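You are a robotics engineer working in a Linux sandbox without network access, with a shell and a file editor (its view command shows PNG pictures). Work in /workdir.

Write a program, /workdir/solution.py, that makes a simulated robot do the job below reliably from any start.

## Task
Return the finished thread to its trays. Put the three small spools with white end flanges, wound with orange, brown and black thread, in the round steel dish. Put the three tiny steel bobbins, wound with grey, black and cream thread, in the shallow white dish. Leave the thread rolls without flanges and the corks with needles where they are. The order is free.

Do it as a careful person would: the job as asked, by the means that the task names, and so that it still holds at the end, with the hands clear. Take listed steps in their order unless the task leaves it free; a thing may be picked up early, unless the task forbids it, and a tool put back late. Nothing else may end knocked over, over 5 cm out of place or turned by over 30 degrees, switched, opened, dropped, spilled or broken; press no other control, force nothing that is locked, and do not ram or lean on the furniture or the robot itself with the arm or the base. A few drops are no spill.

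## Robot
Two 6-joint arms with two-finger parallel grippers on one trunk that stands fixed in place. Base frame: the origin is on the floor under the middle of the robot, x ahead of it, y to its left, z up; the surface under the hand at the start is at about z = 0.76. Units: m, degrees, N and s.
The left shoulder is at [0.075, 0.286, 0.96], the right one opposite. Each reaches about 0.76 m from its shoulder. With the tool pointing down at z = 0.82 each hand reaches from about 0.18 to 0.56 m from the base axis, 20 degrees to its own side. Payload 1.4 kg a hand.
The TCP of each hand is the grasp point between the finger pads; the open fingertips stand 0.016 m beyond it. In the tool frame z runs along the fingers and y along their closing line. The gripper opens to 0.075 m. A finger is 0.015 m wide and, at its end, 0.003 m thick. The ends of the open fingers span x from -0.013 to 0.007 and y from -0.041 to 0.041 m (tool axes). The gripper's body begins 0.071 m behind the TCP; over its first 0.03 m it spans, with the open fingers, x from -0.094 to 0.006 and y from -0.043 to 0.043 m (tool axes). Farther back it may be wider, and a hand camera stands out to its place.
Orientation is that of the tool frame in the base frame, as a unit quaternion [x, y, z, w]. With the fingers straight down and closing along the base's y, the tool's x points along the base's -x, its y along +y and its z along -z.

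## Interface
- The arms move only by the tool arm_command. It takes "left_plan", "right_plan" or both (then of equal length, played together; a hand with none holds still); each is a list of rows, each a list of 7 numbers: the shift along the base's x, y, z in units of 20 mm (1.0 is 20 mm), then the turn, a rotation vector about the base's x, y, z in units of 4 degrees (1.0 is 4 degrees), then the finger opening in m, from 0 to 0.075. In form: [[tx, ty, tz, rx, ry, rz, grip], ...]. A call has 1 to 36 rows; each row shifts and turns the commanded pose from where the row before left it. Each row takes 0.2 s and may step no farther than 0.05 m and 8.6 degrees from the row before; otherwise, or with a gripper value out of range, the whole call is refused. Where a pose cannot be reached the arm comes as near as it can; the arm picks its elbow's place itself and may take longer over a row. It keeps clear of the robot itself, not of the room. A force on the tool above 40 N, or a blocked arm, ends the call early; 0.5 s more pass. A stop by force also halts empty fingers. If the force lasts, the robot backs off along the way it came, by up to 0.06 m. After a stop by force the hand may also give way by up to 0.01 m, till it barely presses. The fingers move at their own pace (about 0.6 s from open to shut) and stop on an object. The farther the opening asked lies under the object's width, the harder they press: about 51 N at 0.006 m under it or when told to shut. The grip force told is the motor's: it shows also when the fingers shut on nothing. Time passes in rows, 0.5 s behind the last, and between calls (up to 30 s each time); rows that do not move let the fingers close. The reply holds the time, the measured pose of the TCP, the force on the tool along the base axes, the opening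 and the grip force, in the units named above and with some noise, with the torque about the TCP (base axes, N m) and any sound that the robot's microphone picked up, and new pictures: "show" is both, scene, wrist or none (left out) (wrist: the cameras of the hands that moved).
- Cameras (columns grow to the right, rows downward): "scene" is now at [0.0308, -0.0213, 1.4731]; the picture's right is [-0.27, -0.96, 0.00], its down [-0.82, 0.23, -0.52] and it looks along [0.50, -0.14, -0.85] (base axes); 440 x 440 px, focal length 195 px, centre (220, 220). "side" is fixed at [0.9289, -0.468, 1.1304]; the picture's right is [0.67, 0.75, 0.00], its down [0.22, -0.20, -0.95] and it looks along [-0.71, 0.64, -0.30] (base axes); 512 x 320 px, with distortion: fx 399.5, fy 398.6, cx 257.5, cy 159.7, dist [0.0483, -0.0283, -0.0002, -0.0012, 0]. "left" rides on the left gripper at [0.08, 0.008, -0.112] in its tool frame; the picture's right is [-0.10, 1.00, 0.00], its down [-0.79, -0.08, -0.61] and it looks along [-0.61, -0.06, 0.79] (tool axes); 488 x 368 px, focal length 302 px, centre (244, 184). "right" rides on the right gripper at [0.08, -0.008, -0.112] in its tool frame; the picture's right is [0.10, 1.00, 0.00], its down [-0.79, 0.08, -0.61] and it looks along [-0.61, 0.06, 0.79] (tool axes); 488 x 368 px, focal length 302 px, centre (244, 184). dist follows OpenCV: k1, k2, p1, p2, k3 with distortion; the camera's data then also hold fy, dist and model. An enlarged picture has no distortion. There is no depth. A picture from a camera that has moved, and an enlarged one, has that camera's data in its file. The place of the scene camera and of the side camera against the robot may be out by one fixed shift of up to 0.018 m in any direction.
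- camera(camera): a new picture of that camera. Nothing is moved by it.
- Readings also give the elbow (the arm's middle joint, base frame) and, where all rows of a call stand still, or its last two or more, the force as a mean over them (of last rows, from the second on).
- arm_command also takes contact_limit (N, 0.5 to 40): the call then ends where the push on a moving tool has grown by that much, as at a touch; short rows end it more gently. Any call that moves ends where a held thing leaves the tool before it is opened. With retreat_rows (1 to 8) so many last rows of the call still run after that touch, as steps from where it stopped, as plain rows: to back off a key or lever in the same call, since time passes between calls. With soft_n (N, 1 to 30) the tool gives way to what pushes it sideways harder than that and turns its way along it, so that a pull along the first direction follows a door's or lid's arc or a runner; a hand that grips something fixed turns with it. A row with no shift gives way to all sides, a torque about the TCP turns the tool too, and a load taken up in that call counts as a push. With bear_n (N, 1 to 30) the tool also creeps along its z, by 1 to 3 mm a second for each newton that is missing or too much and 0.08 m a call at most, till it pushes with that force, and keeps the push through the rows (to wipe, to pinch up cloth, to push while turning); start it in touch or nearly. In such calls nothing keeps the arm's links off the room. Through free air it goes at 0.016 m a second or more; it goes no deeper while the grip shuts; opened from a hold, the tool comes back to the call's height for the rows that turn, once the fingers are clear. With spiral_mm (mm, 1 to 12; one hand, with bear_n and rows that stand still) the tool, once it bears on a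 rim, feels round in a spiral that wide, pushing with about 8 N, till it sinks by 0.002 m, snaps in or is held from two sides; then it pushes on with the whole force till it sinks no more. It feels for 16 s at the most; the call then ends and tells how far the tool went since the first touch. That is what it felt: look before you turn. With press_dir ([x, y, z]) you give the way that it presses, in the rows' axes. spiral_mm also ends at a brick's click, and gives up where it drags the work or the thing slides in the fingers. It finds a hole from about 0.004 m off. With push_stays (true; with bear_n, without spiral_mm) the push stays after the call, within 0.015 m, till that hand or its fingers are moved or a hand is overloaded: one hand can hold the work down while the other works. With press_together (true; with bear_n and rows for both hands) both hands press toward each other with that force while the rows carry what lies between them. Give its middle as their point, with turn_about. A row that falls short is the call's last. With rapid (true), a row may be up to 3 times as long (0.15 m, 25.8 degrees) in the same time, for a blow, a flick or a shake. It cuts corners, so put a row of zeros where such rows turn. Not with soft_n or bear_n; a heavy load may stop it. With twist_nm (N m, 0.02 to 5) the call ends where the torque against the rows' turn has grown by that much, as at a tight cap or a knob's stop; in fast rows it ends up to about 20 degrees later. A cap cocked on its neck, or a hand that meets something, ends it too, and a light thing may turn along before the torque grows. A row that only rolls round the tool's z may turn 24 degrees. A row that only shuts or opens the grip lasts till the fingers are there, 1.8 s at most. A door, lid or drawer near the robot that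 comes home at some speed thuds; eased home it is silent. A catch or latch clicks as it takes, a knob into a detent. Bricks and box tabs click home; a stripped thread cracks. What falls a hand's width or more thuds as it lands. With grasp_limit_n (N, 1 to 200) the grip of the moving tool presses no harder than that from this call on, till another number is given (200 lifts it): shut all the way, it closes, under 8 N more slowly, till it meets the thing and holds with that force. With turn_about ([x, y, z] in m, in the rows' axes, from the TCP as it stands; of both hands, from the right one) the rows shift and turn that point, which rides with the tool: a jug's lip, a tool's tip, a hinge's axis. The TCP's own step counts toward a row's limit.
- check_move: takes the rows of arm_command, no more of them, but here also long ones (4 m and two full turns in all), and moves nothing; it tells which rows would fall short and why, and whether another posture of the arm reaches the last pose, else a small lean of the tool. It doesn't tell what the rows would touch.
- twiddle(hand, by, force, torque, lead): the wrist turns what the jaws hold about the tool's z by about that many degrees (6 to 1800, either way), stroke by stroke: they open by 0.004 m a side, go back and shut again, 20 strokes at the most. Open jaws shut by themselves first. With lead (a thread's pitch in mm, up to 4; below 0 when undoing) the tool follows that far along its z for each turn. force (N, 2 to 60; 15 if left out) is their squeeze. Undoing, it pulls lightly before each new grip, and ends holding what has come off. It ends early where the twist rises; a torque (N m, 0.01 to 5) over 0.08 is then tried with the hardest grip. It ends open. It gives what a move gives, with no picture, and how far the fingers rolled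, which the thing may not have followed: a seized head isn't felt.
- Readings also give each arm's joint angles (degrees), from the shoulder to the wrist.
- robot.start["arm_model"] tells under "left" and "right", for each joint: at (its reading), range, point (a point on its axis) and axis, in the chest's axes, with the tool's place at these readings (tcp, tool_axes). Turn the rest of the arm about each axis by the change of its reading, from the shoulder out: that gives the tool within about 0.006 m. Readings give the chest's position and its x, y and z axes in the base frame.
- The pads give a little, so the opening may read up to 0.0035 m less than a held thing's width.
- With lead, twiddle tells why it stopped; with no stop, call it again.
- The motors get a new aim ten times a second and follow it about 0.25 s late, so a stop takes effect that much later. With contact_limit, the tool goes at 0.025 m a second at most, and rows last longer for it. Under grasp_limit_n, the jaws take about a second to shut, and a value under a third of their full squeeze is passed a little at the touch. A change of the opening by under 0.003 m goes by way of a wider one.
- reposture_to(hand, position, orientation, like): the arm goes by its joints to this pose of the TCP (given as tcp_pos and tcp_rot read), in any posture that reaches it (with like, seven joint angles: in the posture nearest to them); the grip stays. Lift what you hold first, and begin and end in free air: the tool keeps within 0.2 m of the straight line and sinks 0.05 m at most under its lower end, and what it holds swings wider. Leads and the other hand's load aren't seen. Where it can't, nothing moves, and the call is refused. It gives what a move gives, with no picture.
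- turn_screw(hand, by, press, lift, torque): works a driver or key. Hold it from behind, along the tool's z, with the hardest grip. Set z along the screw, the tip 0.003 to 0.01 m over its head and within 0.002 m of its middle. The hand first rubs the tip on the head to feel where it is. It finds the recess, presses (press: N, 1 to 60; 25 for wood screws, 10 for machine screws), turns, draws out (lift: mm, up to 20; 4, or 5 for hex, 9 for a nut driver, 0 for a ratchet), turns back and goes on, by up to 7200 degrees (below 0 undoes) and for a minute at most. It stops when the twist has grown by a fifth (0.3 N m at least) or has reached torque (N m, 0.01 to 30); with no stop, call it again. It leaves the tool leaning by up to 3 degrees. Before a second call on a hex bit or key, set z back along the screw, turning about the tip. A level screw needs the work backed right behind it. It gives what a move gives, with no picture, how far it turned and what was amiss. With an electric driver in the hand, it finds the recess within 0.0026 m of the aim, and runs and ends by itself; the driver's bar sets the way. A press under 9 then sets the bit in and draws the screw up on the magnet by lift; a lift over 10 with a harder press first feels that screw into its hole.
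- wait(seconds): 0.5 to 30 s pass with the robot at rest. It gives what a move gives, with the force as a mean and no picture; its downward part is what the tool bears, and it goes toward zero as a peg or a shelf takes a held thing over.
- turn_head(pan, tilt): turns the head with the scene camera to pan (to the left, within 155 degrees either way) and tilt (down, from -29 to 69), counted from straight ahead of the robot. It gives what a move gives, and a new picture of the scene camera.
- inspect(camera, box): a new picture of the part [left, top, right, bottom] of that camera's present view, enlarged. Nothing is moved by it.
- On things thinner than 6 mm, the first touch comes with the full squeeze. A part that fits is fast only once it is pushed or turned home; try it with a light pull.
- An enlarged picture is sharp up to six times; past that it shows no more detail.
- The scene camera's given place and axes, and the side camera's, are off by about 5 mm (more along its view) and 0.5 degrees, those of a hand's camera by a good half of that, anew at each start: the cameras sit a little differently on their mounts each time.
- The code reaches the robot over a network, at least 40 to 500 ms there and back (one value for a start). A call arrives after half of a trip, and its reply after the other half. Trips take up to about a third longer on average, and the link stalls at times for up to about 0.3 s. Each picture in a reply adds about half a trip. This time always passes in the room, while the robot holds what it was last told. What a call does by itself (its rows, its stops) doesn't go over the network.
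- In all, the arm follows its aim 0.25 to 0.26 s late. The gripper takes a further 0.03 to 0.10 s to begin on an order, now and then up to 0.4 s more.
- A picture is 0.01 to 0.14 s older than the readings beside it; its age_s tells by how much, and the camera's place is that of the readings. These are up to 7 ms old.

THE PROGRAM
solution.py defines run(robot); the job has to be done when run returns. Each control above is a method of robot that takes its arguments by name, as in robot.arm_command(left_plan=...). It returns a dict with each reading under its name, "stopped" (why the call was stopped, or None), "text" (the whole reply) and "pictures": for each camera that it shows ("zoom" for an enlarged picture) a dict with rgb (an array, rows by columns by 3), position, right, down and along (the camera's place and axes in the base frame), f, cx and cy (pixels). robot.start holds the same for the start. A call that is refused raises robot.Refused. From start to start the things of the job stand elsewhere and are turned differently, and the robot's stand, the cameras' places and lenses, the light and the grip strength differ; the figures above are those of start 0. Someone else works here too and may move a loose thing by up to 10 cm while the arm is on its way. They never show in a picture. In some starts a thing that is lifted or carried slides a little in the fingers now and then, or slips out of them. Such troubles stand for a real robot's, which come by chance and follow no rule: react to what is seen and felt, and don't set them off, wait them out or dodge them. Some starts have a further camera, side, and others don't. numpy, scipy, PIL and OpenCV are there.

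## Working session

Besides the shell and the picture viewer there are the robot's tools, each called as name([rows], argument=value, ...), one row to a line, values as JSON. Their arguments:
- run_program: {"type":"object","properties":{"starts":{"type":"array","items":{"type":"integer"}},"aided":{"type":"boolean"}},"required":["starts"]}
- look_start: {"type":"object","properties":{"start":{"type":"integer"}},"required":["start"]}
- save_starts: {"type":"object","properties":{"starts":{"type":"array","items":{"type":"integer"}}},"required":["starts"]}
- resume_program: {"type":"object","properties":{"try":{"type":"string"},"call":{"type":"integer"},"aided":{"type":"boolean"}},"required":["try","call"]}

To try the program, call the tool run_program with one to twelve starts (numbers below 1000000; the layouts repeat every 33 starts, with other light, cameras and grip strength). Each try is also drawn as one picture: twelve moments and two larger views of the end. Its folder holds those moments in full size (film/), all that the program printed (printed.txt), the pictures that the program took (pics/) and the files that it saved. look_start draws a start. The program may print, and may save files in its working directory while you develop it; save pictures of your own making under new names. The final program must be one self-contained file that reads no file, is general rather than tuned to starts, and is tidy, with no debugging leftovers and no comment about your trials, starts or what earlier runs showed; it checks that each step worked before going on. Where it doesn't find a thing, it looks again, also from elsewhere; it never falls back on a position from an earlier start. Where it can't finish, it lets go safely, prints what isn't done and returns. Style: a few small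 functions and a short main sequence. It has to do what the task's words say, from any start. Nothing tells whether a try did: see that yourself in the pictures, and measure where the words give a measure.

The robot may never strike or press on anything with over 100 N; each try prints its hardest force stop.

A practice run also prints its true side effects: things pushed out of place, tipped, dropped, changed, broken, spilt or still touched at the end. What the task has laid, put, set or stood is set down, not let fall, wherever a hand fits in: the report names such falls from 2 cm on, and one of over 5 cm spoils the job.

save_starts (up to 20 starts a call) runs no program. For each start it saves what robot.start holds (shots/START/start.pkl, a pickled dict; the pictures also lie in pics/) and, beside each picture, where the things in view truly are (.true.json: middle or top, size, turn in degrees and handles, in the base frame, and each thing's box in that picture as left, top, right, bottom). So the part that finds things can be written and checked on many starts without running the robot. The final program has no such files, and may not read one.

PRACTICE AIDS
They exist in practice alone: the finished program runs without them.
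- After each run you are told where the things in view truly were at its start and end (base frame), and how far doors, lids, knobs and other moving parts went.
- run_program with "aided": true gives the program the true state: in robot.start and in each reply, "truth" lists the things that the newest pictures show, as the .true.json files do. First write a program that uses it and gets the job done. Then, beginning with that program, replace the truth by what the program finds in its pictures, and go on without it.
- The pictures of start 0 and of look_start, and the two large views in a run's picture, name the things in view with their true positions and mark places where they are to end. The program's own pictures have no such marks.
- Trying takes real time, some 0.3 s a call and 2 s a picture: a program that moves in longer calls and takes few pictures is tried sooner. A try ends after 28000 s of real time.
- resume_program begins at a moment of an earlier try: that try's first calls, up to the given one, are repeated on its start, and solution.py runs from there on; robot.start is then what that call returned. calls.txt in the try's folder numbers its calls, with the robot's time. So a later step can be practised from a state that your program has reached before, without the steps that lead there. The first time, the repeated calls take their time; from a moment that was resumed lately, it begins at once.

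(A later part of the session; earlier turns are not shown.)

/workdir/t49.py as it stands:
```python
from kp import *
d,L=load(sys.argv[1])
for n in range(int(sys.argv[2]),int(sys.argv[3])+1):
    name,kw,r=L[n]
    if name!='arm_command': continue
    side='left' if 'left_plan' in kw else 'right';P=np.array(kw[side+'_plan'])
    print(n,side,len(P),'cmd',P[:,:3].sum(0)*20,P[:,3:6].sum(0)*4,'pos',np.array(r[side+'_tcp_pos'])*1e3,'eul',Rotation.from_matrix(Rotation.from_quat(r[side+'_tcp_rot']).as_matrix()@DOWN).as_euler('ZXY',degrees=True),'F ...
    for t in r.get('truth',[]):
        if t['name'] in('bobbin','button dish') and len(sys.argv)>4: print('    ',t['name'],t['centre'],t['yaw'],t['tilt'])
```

```bash
cd /workdir && sed -n 560,790p core.py; cat runs/044_start733793/dev.txt | tail -60; ls runs/044_start733793
```

```text
        """A hand's view laid over the map: its pixel for each place, where it sees clearly, the detail in both."""
        pixels = np.float32(view.project(ground[::shrink, ::shrink]))
        usable = sample(view.clear, pixels) > 0.9
        seen = texture(sample(blur(view.rgb, 0.4 * shrink), pixels)) * usable
        return pixels, usable, seen, texture(blur(self.tops[0].rgb, 0.4 * shrink)[::shrink, ::shrink])

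    def likeness(self, view):
        """How well a hand's view agrees with the map; near ground counts the most."""
        _, usable, seen, known = self.overlay(view, self.points, 2)
        weights = usable * (self.trust[::2, ::2] > 0.45) / norm(self.points[::2, ::2] - view.eye).clip(0.12) ** 1.5
        return dot(unit((weights * seen).ravel()), unit((weights * known).ravel()))

    def sightings(self, view, ground, shrink, half, reach):
        """Rows of a landmark's point and the pixel where the view shows it, sought near where it should be."""
        pixels, usable, seen, known = self.overlay(view, ground, shrink)
        found = []
        for col, row in self.landmarks // shrink:
            if usable[row, col]:
                patch, window = (cv2.getRectSubPix(image, (2 * size + 1,) * 2, (float(col), float(row)))
                                 for image, size in ((known, half), (seen, half + reach)))
                _, best, _, at = cv2.minMaxLoc(cv2.matchTemplate(window, patch, cv2.TM_CCORR))
                if best > 0.35 * np.sum(patch ** 2):
                    spot = np.add([at], (col, row)) - reach + 0.5
                    found.append([*self.points[row * shrink, col * shrink], *sample(pixels, spot)[0]])
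        return np.float64(found).reshape(-1, 5)

    def located(self, view):
        """A hand's view at the place that agrees best with the map, out of several that its landmarks suggest."""
        def refined(guess, reach):
            for *search, tolerance in ((2, 10, reach, 6), (1, 11, 12, 3), (1, 9, 4, 2)):
                guess = resected(view, self.sightings(guess, self.points, *search), tolerance)
            return guess

        rough = self.sightings(view, self.flat, 2, 10, 35)
        near = rough[norm(rough[:, :3] - view.eye) < 0.3]
        guesses = [view, refined(view, 8), *(refined(resected(view, rows, 8), 20) for rows in (rough, near))]
        best = max(guesses, key=self.likeness)
        return max(best, refined(best, 8), key=self.likeness)


def resected(view, sightings, tolerance):
    """The view placed so that as many of the sighted points as possible fall on their pixels; unmoved if too few do."""
    if len(sightings) < 12:
        return view
    points, pixels = sightings[:, :3], sightings[:, 3:]
    ok, _, _, kept = cv2.solvePnPRansac((points - view.eye) @ view.pose[:3, :3], (pixels - view.centre) / view.f,
                                        np.eye(3), None, iterationsCount=3000, confidence=0.9999,
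                                        reprojectionError=tolerance / view.f, flags=cv2.SOLVEPNP_AP3P)
    if not ok or len(kept) < 10:
        return view

    def placed(x):
        return replace(view, pose=view.pose @ twist(x))

    def misses(x, kept):
        doubt = np.tile(x / np.repeat([0.1, 0.02], 3), tolerance + 2)
        return np.r_[(placed(x).project(points[kept]) - pixels[kept]).ravel(), doubt]

    x = least_squares(misses, np.zeros(6), args=(kept.ravel(),), x_scale=0.01).x
    return placed(least_squares(misses, x, args=(slice(None),), loss="cauchy", f_scale=tolerance / 3, x_scale=0.01).x)


# ---------------------------------------------------------------- planning

def gripper_parts(opening, step=0.005):
    """Points over the two fingers, the body and the camera, in tool axes."""
    z = np.arange(0.016, -0.062, -step)
    back, thickness = (np.interp(z, FINGER_SECTIONS[:, 0], FINGER_SECTIONS[:, i]) for i in (1, 2))
    finger = np.concatenate([subdivided(np.array([(0.006, 0, h), (0.006, t, h), (b, t, h), (b, 0, h)]), step + t / 2)
                             for h, b, t in zip(z, back, thickness)]) + [0, opening / 2, 0]
    body = np.mgrid[-0.1:0.012:9j, -0.048:0.048:7j, -0.11:-0.066:2j].reshape(3, -1).T
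    camera = np.mgrid[0.072:0.108:3j, -0.022:0.022:3j, -0.14:-0.107:2j].reshape(3, -1).T
    return finger, finger * [1, -1, 1], body, camera


SHUT = np.concatenate(gripper_parts(0))
SPREAD = np.concatenate(gripper_parts(1)) - SHUT


def gripper(opening):
    return SHUT + np.multiply.outer(opening, SPREAD)


class Room:
    """How far each place over the table is from the nearest obstacle; below zero inside one."""

    def __init__(self, points):
        self.shape = np.r_[np.array(MAP_SHAPE) * PIXEL / VOXEL, 60].astype(int)
        self.relief = np.zeros(self.shape[:2], np.float32)
        np.maximum.at(self.relief, self.cells(points)[:2], points[:, 2] - TABLE)
        layers = []
        for z in (np.arange(self.shape[2]) + 0.5) * VOXEL:
            beside = (cv2.distanceTransform(np.uint8(self.relief < z), cv2.DIST_L2, 5) - 0.5) * VOXEL
            layer = np.float32(np.where(self.relief < z, beside, z - self.relief))
            layers.append(np.minimum(layer, layers[-1] + 1.5 * VOXEL) if layers else layer)
        self.distances = np.dstack(layers)

    def cells(self, points):
        index = (points - [*MAP_CORNER, TABLE]) / [-VOXEL, -VOXEL, VOXEL]
        return tuple(np.moveaxis(index.astype(int).clip(0, self.shape - 1), -1, 0))

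    def clearance(self, points):
        return self.distances[self.cells(points)].min(axis=-1)

    def bare_spot(self):
        """A free part of the table that both hands reach."""
        spots = np.mgrid[0.3:0.5:21j, -0.08:0.08:17j, TABLE:TABLE:1j].reshape(3, -1).T
        merit = self.clearance(spots[:, None]).clip(0, 0.055) - 0.05 * norm(spots - spots.mean(axis=0))
        return Thing(BARE_TABLE, spots[merit.argmax()], UP)

    def leeway(self, pose, opening):
        """The gripper's clearance at a pose and on the last of its way there."""
        return np.min([self.clearance(carried(backed(pose, d), gripper(opening))) for d in (0, 0.025)], axis=0)


def beyond(value, limit, scale):
    return (np.maximum(value - limit, 0) / scale) ** 2


def tight(clearance):
    return beyond(0.009, clearance, 0.004)


@dataclass
class Plan:
    thing: Thing
    pose: np.ndarray
    opening: float
    cost: float


def plan_grasp(hand, room, reel, yaw):
    """The best way to take the reel with the hand turned to about this yaw."""
    height = reel.extent(UP)
    bite = np.clip(height - 0.006, 0.003, 0.011)
    lowest = reel.centre[2] - 0.3 * height - 0.7 * bite
    sizes = np.array([2 * reel.kind.radius, reel.kind.length])

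    def plan(x):
        pose = np.r_[reel.centre, yaw, 0, 0] + x[..., :3] @ np.eye(3, 6, 3)
        tool = attitude(pose)
        pose[..., :3] -= tool @ [-0.002, 0, 0.016 - bite]
        width = 2 * reel.extent(tool[..., 1])
        opening = np.minimum(width + 0.014 + np.abs(x[..., 3]), 0.075)
        play = (opening - width) / 2
        lift = (lowest - carried(pose, gripper(opening))[..., 2].min(axis=-1)).clip(0)
        facing = np.abs(tool[..., 1] @ reel.axis)
        pose = raised(pose, lift + 0.003 * facing)  # flat ends can be held higher, clear of a loose thread end
        askew = np.minimum(facing ** 2, 1 - facing ** 2) / 0.2 ** 2
        leeway = np.minimum(room.leeway(pose, opening), room.clearance(carried(pose, gripper(width))))
        behind = room.clearance(carried(pose, gripper(opening)[..., SHUT[:, 2] < -0.03, :]))
        cost = (tight(leeway) + (0.021 - leeway).clip(0) / 0.003 + 2 * tight(behind) + 1.5 * tight(play) + play / 0.025
                + askew + (lift / (0.4 * height)) ** 2 + 3.4 * (width / sizes.min() - 1) ** 2
                + norm(x[..., 1:3] / [0.3, 0.6]) ** 2 + hand.strain(raised(backed(pose, 0.03), 0.04)))
        return Plan(reel, pose, opening, cost)

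    return plan(best_of(lambda x: -plan(x).cost, [0.4, 0.25, 0.35, 0.004])[0])


def plan_release(hand, scene, room, load, site):
    """The best way to set the load, given in tool axes, down on the floor of a site."""
    radius, floor = site.kind.floor[0], site.centre[2] - site.kind.length / 2 + site.kind.floor[1]
    opening = min(2 * load.extent(CLOSING) + 0.008, 0.075)
    hull = load.surface(0.4 * load.kind.radius)
    others = [(reel.centre - site.centre)[:2] for reel in scene.reels if site.covers(reel.centre, 0)]

    def plan(x):
        pose = np.r_[site.centre, 0, 0, 0] + x * [1, 1, 0, 1, 1, 1]
        tool = attitude(pose)
        pose[..., :3] -= tool @ load.centre
        lowest = [carried(pose, points)[..., 2].min(axis=-1) - floor for points in (hull, gripper(opening))]
        lift = np.abs(x[..., 2]) + 0.004 - np.minimum(*lowest)
        pose = raised(pose, lift)
        gap, slope, off_centre = lowest[0] + lift, np.abs((tool @ load.axis)[..., 2]), norm(x[..., :2])
        landed = carried(raised(pose, 0.004 - gap), hull)
        cost = (0.5 * tight(room.leeway(pose, opening)) + tight(room.clearance(landed) + 0.003)
                + hand.strain(raised(pose, 0.06)) + (gap / 0.007) ** 2
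                + np.minimum(slope ** 2, 1 - slope ** 2) * load.kind.length / 0.005 + 2 * norm(x[..., 4:]) ** 2
                + beyond(off_centre, radius - load.kind.radius, 0.002) + 6 * (0.6 - off_centre / radius).clip(0))
        if len(others) == 1:
            cost += (norm(x[..., :2] - others[0]).clip(2 * load.kind.radius) - 2.5 * load.kind.radius) / 0.01
        return Plan(site, pose, opening, cost + DETOUR * (site.kind == BARE_TABLE))

    return plan(best_of(lambda x: -plan(x).cost, [radius / 2.5, radius / 2.5, 0.004, 1.2, 0.35, 0.3], 1000, 12)[0])


def in_hand(reel, pose):
    tool = attitude(pose)
    return replace(reel, centre=(reel.centre - pose[:3]) @ tool * [1, 0, 1], axis=reel.axis @ tool)


def choose_release(hand, scene, room, load, origin=None):
    """Into the load's dish; onto a bare spot if it has to be wiped off, or if only the other hand gets to the dish."""
    spot = room.bare_spot()
    direct = plan_release(hand, scene, room, load, spot if hand.sticky else scene.dishes[load.kind])
    if direct.cost < DETOUR or origin is not None and spot.covers(origin, 0.03):
        return direct
    return min(direct, plan_release(hand, scene, room, load, spot), key=lambda plan: plan.cost)


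def choose_grasp(hands, scene, room, reel, history):
    """The hand and grasp that make taking the reel and putting it down the easiest; a new grasp before a tried one."""
    options = []
    heading = np.arctan2(reel.axis[1], reel.axis[0] + 1e-9) % (np.pi / 2)
    for hand in hands:
        for yaw in heading + np.arange(-2, 2) * np.pi / 2:
            grasp = plan_grasp(hand, room, reel, yaw)
            grasp.cost += 3 * sum(norm((old.pose - grasp.pose)[:4] * [1, 1, 1, 0.03]) < 0.015 for old in history)
            options.append((hand, grasp))
    options = sorted(options, key=lambda option: option[1].cost)[:5]
    costs = [grasp.cost + choose_release(hand, scene, room, in_hand(reel, grasp.pose), reel.centre).cost
             for hand, grasp in options]
    return options[np.argmin(costs)]


def choose_reel(scene, history):
    """The next reel to fetch, if any: the least tried one, spools first and from near to far.
    A match needs the more proof, the fuller its set is by the deliveries and by what is seen in the dish."""
    def tries(reel):
        return sum(reel.covers(plan.thing.centre, 0) for plan in history)

    def proof(reel):
        return reel.score - 0.5 * tries(reel)

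    reels = []
    for kind in HOME:
        for rank, reel in enumerate(sorted(scene.strays(kind), key=proof, reverse=True)):
            doubts = sum(rank + count >= COUNT for count in (scene.delivered[kind], scene.count(kind)))
            if proof(reel) > (0, LIKELY, CERTAIN)[doubts] and tries(reel) < (TRIES if reel.score > LIKELY else 1):
                reels.append(reel)
    reels.sort(key=lambda reel: (reel.score < LIKELY, tries(reel), reel.kind != SPOOL, reel.centre[0]))
[154 371s]   grip 0.0 -> 20.1 [440.8 -76.   19.1 -69.4   0.4   1. ]
[154 371s] RELEASE white dish [598.9  98.6  36.3 -70.4  42.2  -1.1] cost 3.6
[155 376s]   shift z81 [ 1.6 -0.3  0.1] F [3.5, 1.7, -0.2]
[158 384s]   fit white dish [-0.4  0.5  1.2] 0.75 0.77
[160 388s]   fit white dish [ 1.1 -0.7 -0.9] 0.74 0.70
[161 392s]   shift z61 [ 0.  -0.3  0.1] F [0.8, -0.3, 0.1]
[162 394s]   shift z36 [1.5 1.5 6.1] F [-0.7, 0.0, 1.1]
[162 394s]   shift z36 [0.  0.  6.1] F [-0.7, 0.0, 1.1]
[163 396s]   grip 29.1 -> 29.2 [600.1 100.5  42.3 -69.7  42.1  -2. ]
[165 402s]   grip 0.0 -> 0.1 [570.   86.9  81.1 -69.7  41.1  -2.2]
[184 414s] SCENE (40, 58) st[466.9 137.1  21. ]U 0.54 | wh[603.7 116.5  12. ]U 0.72 | sp[441.1 107.5  31. ]176/0 23.27 | sp[499.4 148.6  31. ]10/0 20.23 | sp[432.8 162.8  31. ]53/0 11.12 | sp[484.1 113.1  31. ]8/0 7.03 | bo[611.8  98.9  14. ]U 15.09 | bo[ 500.9 -100.3   10.4]15/0 13.26 | bo[ 537.1 -102.7   10.4]3/0 12.20
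[184 414s] GRASP right [499.9 -97.9  24.9 -74.7   1.6  -3.1] open 27 cost 3.9
[184 414s]   shift z137 [0. 0. 0.] F [1.0, -0.4, -0.9]
[187 443s]   look 0.73 off [7.5 7.3 4.3] skew [ 1.2 -1.9  1.3] at [498.8 -99.7  94.9 -74.8   0.6  -3. ]
[187 443s]   fit bobbin [-0.4  2.5 -0.1] 0.78 0.55
[189 449s]   look 0.68 off [7.3 7.1 4.5] skew [ 1.3 -1.8  1.2] at [500.  -95.3  64.8 -74.8   1.9  -3.1]
[189 449s]   fit bobbin [ 1.  -2.2 -0. ] 0.87 0.67
[191 456s]   shift z48 [-1.7 -1.4 -3.1] F [-2.7, -0.5, -0.5]
[192 457s]   look 0.65 off [7.3 6.9 4.1] skew [ 1.1 -2.   1.3] at [ 498.6 -101.8   44.2  -74.6    1.5   -3.2]
[192 457s]   fit bobbin [ 1.2 -2.  -0.2] 0.83 0.56
[193 461s]   shift z47 [-0.3 -0.6 -0.1] F [-0.8, -0.7, 0.1]
[194 464s]   shift z36 [ 0.6  0.6 -0.5] F [3.6, 1.4, -0.6]
[195 466s]   shift z25 [ 1.5 -0.1  3.4] F [-2.0, -0.6, 0.4]
[196 469s]   shift z25 [-0.2 -0.  -0.8] F [3.0, -0.2, -1.4]
[197 471s]   grip 0.0 -> 11.1 [500.5 -97.9  24.4 -74.7   2.   -3.4]
[197 471s] RELEASE white dish [578.9 104.1  33.9 -50.7  41.2 -10. ] cost 2.4
[198 476s]   shift z79 [-1.8 -0.3 -3.3] F [-2.4, -0.5, 0.5]
[201 483s]   fit white dish [-2.1  1.6  2.4] 0.57 0.37
[203 488s]   fit white dish [ 1.  -0.7  0. ] 0.66 0.46
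[204 491s]   shift z59 [-0.   0.3  3.6] F [-2.2, -1.0, 1.1]
[205 494s]   shift z34 [-1.  -0.7 -0.2] F [-2.6, -0.9, -0.2]
[205 494s]   shift z34 [ 0.   0.  -0.2] F [-2.6, -0.9, -0.2]
[206 495s]   grip 20.1 -> 20.2 [577.9 103.3  33.8 -50.8  40.5  -9.8]
[208 501s]   grip 0.0 -> 0.0 [556.1  85.3  78.3 -50.9  40.2  -9.6]
[227 513s] SCENE (40, 58) st[466.7 137.2  21. ]U 0.53 | wh[603.7 116.4  12. ]U 0.71 | sp[441.1 107.5  31. ]176/0 23.41 | sp[499.4 148.6  31. ]10/0 19.84 | sp[432.4 162.2  31. ]53/0 11.00 | sp[456.5 140.   31. ]8/0 7.17 | sp[484.2 106.5  31. ]178/0 6.94 | bo[611.6  99.5  14. ]U 12.05 | bo[580.9 105.8  14. ]U 12.02 | bo[ 537.1 -102.5   10.4]4/0 10.73
[227 513s] GRASP right [ 536.6 -103.5   25.3  -86.2    2.7   14.3] open 27 cost 0.8
[227 513s]   shift z135 [0. 0. 0.] F [2.1, -0.2, 0.9]
[230 543s]   look 0.74 off [7.9 5.5 5.2] skew [ 0.7 -2.6  1.4] at [ 536.2 -105.2   97.2  -86.2    3.7   13.9]
[230 543s]   fit bobbin [ 0.7  0.3 -0. ] 0.54 0.28
[232 548s]   look 0.71 off [6.7 5.3 5.9] skew [ 1.2 -2.6  1.4] at [ 533.2 -103.9   62.8  -86.2    2.3   14.7]
[232 548s]   fit bobbin [-0.2 -0.2 -0. ] 0.61 0.38
[234 555s]   shift z48 [-2.  -0.6 -2.1] F [-1.5, -0.2, -1.3]
[235 556s]   look 0.66 off [6.7 5.6 6. ] skew [ 1.3 -2.7  1.4] at [ 533.3 -104.2   46.2  -86.3    2.2   14.9]
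[235 556s]   fit bobbin [-0.4 -0.4 -0.1] 0.67 0.60
[237 562s]   shift z47 [-0.6 -0.2  2.5] F [-2.6, -0.2, 0.5]
[238 565s]   shift z37 [ 1.3 -0.   0.2] F [7.0, 1.4, 0.0]
[239 568s]   shift z25 [-1.6 -0.3 -2.4] F [1.6, 0.4, 1.0]
[240 570s]   shift z25 [-0.2  0.   1. ] F [-1.0, 0.3, -0.7]
[241 572s]   grip 0.0 -> 11.1 [ 536.6 -103.7   27.1  -86.1    2.5   15. ]
[241 572s] RELEASE white dish [604.3 122.4  33.7 128.  -48.8 -17.3] cost 3.6
[242 577s]   shift z79 [-1.4 -0.4 -1.8] F [3.1, 1.3, -0.5]
[246 590s]   fit white dish [-1.9 -2.   2.5] 0.79 0.69
[248 595s]   fit white dish [-0.2  0.2 -0.2] 0.84 0.81
[249 598s]   shift z59 [1.9 1.3 7.2] F [1.7, 1.1, 1.0]
[250 601s]   shift z34 [1.4 0.5 5.4] F [0.6, -0.2, 1.2]
[250 601s]   shift z34 [0.  0.  5.4] F [0.6, -0.2, 1.2]
[251 602s]   grip 20.1 -> 19.7 [605.4 123.   38.9 128.3 -50.1 -16.9]
[253 608s]   grip 0.0 -> 0.0 [575.1  99.1  72.6 128.3 -48.9 -16.9]
[254 612s]   shift z94 [2.1 1.1 1.6] F [0.3, 0.7, -1.2]
[274 626s] SCENE (40, 58) st[466.8 137.1  21. ]U 0.53 | wh[607.1 116.9  12. ]U 0.63 | sp[441.  107.4  31. ]176/0 24.44 | sp[499.3 148.3  31. ]11/0 19.83 | sp[433.  162.9  31. ]54/0 10.63 | sp[456.3 140.1  31. ]7/0 7.16 | bo[620.   93.6  20.1]23/-17 11.57 | bo[629.1 108.9  14. ]U 10.13 | bo[617.8 134.3  18.9]115/0 9.30 | bo[591.  135.8  18.9]17/0 8.29 | bo[619.2 123.8  18.9]109/0 7.39
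calls.txt
dev.txt
film
film.png
keep.pkl
log.pkl
pics
printed.txt
solution.py
```

View /workdir/runs/044_start733793/film.png

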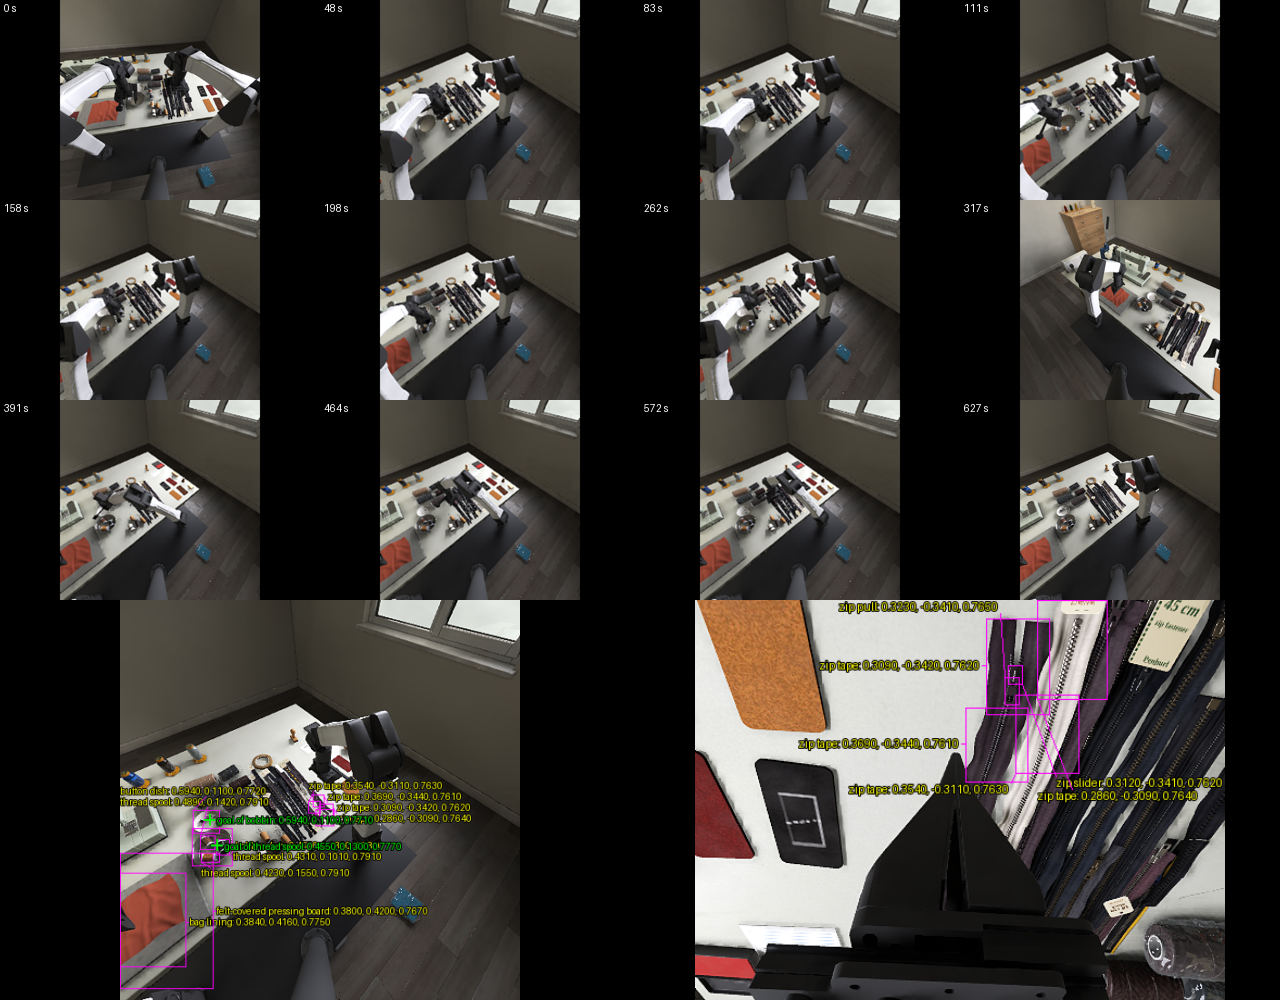

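```bash
cd /workdir && python3 t49.py 044_start733793 246 256; cat t33.py; cat harness.py
```

```text
246 right 1 cmd [0. 0. 0.] [0. 0. 0.] pos [596.5 115.4 828.3] eul [126.1 -45.5 -18. ] F [1.3, 0.3, -1.0] J [37.1, 65.5, 0.0, 54.1, 14.7, 72.6, -89.2]
247 right 9 cmd [-1.7 -2.4 -7.9] [ 1.7 -0.9 -0.1] pos [594.6 112.3 818.7] eul [125.1 -47.  -19.4] F [5.5, 3.4, -1.7] J [36.8, 64.6, 0.0, 59.6, 8.4, 71.9, -88.8]
248 right 1 cmd [0. 0. 0.] [0. 0. 0.] pos [594.6 112.3 818.5] eul [125.1 -47.  -19.4] F [2.2, 2.1, -1.6] J [36.8, 64.6, 0.0, 59.6, 8.4, 71.9, -88.8]
249 right 9 cmd [ 0.3  0.9 -3.3] [-0.  0.  0.] pos [596.8 114.5 822.4] eul [125.  -47.8 -19.6] F [1.7, 1.1, 1.0] J [36.8, 64.6, 0.0, 59.1, 8.0, 71.7, -88.7]
250 right 13 cmd [ -1.9  -1.3 -32.2] [-0.  0.  0.] pos [596.3 113.7 795.6] eul [125.  -48.3 -19.4] F [0.6, -0.2, 1.2] J [36.8, 67.2, 0.0, 61.0, 3.1, 71.9, -88.7]
251 right 3 cmd [0. 0. 0.] [0. 0. 0.] pos [596.  113.7 795.3] eul [125.  -48.2 -19.4] F [-1.2, -0.7, -0.7] J [36.8, 67.2, 0.0, 61.0, 3.2, 71.9, -88.7]
252 right 16 cmd [-27.1 -21.4  44.9] [0. 0. 0.] pos [565.9  89.4 828.8] eul [124.9 -46.9 -19.6] F [1.0, 1.5, -0.4] J [36.7, 54.5, 0.0, 77.0, 1.1, 71.7, -88.8]
253 right 3 cmd [0. 0. 0.] [0. 0. 0.] pos [565.7  89.8 829. ] eul [125.1 -47.  -19.4] F [0.9, 1.1, -1.7] J [36.7, 54.5, 0.0, 77.0, 1.1, 71.8, -88.8]
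254 right 12 cmd [-18.3 -13.8  19.3] [0. 0. 0.] pos [549.5  77.1 849.9] eul [125.  -47.4 -19.5] F [0.3, 0.7, -1.2] J [36.6, 47.8, 0.0, 84.8, -0.3, 71.6, -88.9]
255 right 36 cmd [-227.1 -450.6   28.6] [   1.5   41.  -135.6] pos [ 324.9 -375.7  887.6] eul [-0.9 -2.2  2.9] F [-0.7, -0.4, 1.4] J [-12.5, 15.8, 0.0, 108.6, 58.0, 92.7, -11.5]
256 right 4 cmd [ 1.  -2.1  5.5] [-0.2 -0.8 -0.3] pos [ 323.1 -375.9  888.3] eul [-1.  -2.   3.1] F [1.4, 0.2, -0.9] J [-12.7, 15.7, 0.0, 108.6, 58.4, 92.6, -11.6]
from kp import *
ims=[]
for a in sys.argv[1:]:
    run,ns=a.split(':');d,L=load(run)
    for n in map(int,ns.split(',')):
        while not [k for k in L[n][2]['pictures'] if k in('left','right')]:n+=1
        im=list(pic(L,n)['pictures'].values())[0]['rgb'][...,::-1].copy();im=np.uint8(255*(im/255)**.7);cv2.putText(im,f'{run} {n}',(4,360),0,.55,(0,255,255),1);ims.append(im)
mont(ims,'v/a.png',3,1.2)


# ================================================================ DEV HARNESS
import pickle as _pk, time as _time, traceback as _tb
np.set_printoptions(precision=1, suppress=True, linewidth=200)
_run = run
_STATE = dict(n=0, t=0, out=None)
def _say(*a):
    print('[%d %.0fs]' % (_STATE['n'], _STATE['t']), *a, file=_STATE['out'], flush=True)
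def _p(pose): return np.r_[pose[:2] * 1e3, (pose[2] - TABLE) * 1e3, np.degrees(pose[3:])]
class _Rec:
    def __init__(s, robot):
        s.r, s.start, s.Refused, s.f = robot, robot.start, robot.Refused, open('log.pkl', 'wb')
        s.dump('start', {}, robot.start)
    def dump(s, name, kw, r):
        if isinstance(r, dict):
            r = dict(r); r['pictures'] = {k: {a: b for a, b in v.items() if a != 'rgb'} for k, v in r.get('pictures', {}).items()}
            _STATE['t'] = r.get('time_s', _STATE['t'])
        _pk.dump((name, kw, r), s.f); s.f.flush()
    def __getattr__(s, name):
        def call(**kw):
            _STATE['n'] += 1
            try: r = getattr(s.r, name)(**kw)
            except s.r.Refused as e:
                s.dump(name, kw, str(e)); _say('REFUSED', e); raise
            s.dump(name, kw, r)
            if r.get('stopped') or 'sound' in r['text'] or 'short' in r['text']: _say('NOTE', r.get('stopped'), [l for l in r['text'].split('\n') if 'sound' in l or 'short' in l])
            return r
        return call
def _wrap(owner, name, after):
    f = owner[name] if isinstance(owner, dict) else getattr(owner, name)
    def g(*a, **k):
        r = f(*a, **k); after(r, *a, **k); return r
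    owner.__setitem__(name, g) if isinstance(owner, dict) else setattr(owner, name, g)
def _th(t): return '%s%s%s %.2f' % (t.kind.name[:2], _p(np.r_[t.centre]), 'U' if abs(t.axis[2]) > .9 else '%d/%d' % (np.degrees(np.arctan2(t.axis[1], t.axis[0])) % 180, np.degrees(np.arcsin(t.axis[2]))), t.score)
_wrap(Head, 'survey', lambda r, *a: _say('SCENE', a[1:3], ' | '.join(_th(t) for t in [*r.dishes.values(), *r.reels])))
_wrap(globals(), 'choose_grasp', lambda r, *a: _say('GRASP', r[0].side, _p(r[1].pose), 'open %.0f cost %.1f' % (r[1].opening * 1e3, r[1].cost)))
_wrap(globals(), 'plan_release', lambda r, h, *a: h.load and _say('RELEASE', r.thing.kind.name, _p(r.pose), 'cost %.1f' % r.cost))
_wrap(Hand, 'locate', lambda r, h, *a: _say('  look', '%.2f' % a[0].likeness(a[1].moved(h.tool)), 'off', h.offset * 1e3, 'skew', h.skew.as_rotvec(degrees=True), 'at', _p(h.pose)))
_wrap(Hand, 'shift', lambda r, h, g, *a, **k: _say('  shift z%.0f' % ((g[2] - TABLE) * 1e3), (_p(h.pose) - _p(g))[:3], 'F', h.reading[h.side + '_force']))
_wrap(Hand, 'grip', lambda r, h, o: _say('  grip %.1f -> %.1f' % (o * 1e3, h.width * 1e3), _p(h.pose)))
_wrap(globals(), 'fitted', lambda r, t, v, *a, **k: v[0].clear is not None and _say('  fit', t.kind.name, (r.centre - t.centre) * 1e3, '%.2f %.2f' % (r.score, v[0].support(r))))
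_wrap(Trouble, '__init__', lambda r, s, *a: 'know this' in a[0] or _say('TROUBLE', *a))
def _plain(t): return t and (t.kind.name, t.centre, t.axis, t.score)
def _keep(*a): _pk.dump(a, _STATE['keep']); _STATE['keep'].flush()
_wrap(Head, 'survey', lambda r, *a: _keep('scene', _STATE['n'], [(cv2.imencode('.png', t.rgb)[1], t.pose, t.f, t.centre) for t in r.tops], [_plain(t) for t in [*r.dishes.values(), *r.reels]]))
_aim = Hand.aim_at
def _aim_at(h, scene, thing, *a, **k):
    _keep('aim', _STATE['n'] + 1, h.side, h.mount, h.offset, h.skew.as_rotvec(), _plain(h.load), _plain(thing))
    return _aim(h, scene, thing, *a, **k)
Hand.aim_at = _aim_at
def run(robot):
    _STATE['keep'] = open('keep.pkl', 'wb')
    _STATE['out'] = open('dev.txt', 'w')
    try: _run(_Rec(robot))
    except Exception: print(_tb.format_exc())
```

```bash
cd /workdir && cmp core.py core_v19.py && cp core.py solution.py && python3 -c "import solution" && grep -nE "open\(|pickle|truth|import os|imwrite|start0" solution.py; ls runs | grep -E "362572|671005|863368|453055|968570|210369|703007|149337|167556|50354|793361|766548"; python3 -c "print([s%33 for s in [362572, 671005, 863368, 453055, 968570, 210369, 703007, 149337, 167556, 50354]])"; python3 -m pyflakes solution.py 2>&1 | head
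```

```text
[1, 16, 22, 31, 20, 27, 8, 12, 15, 29]
python3.13: No module named pyflakes
```

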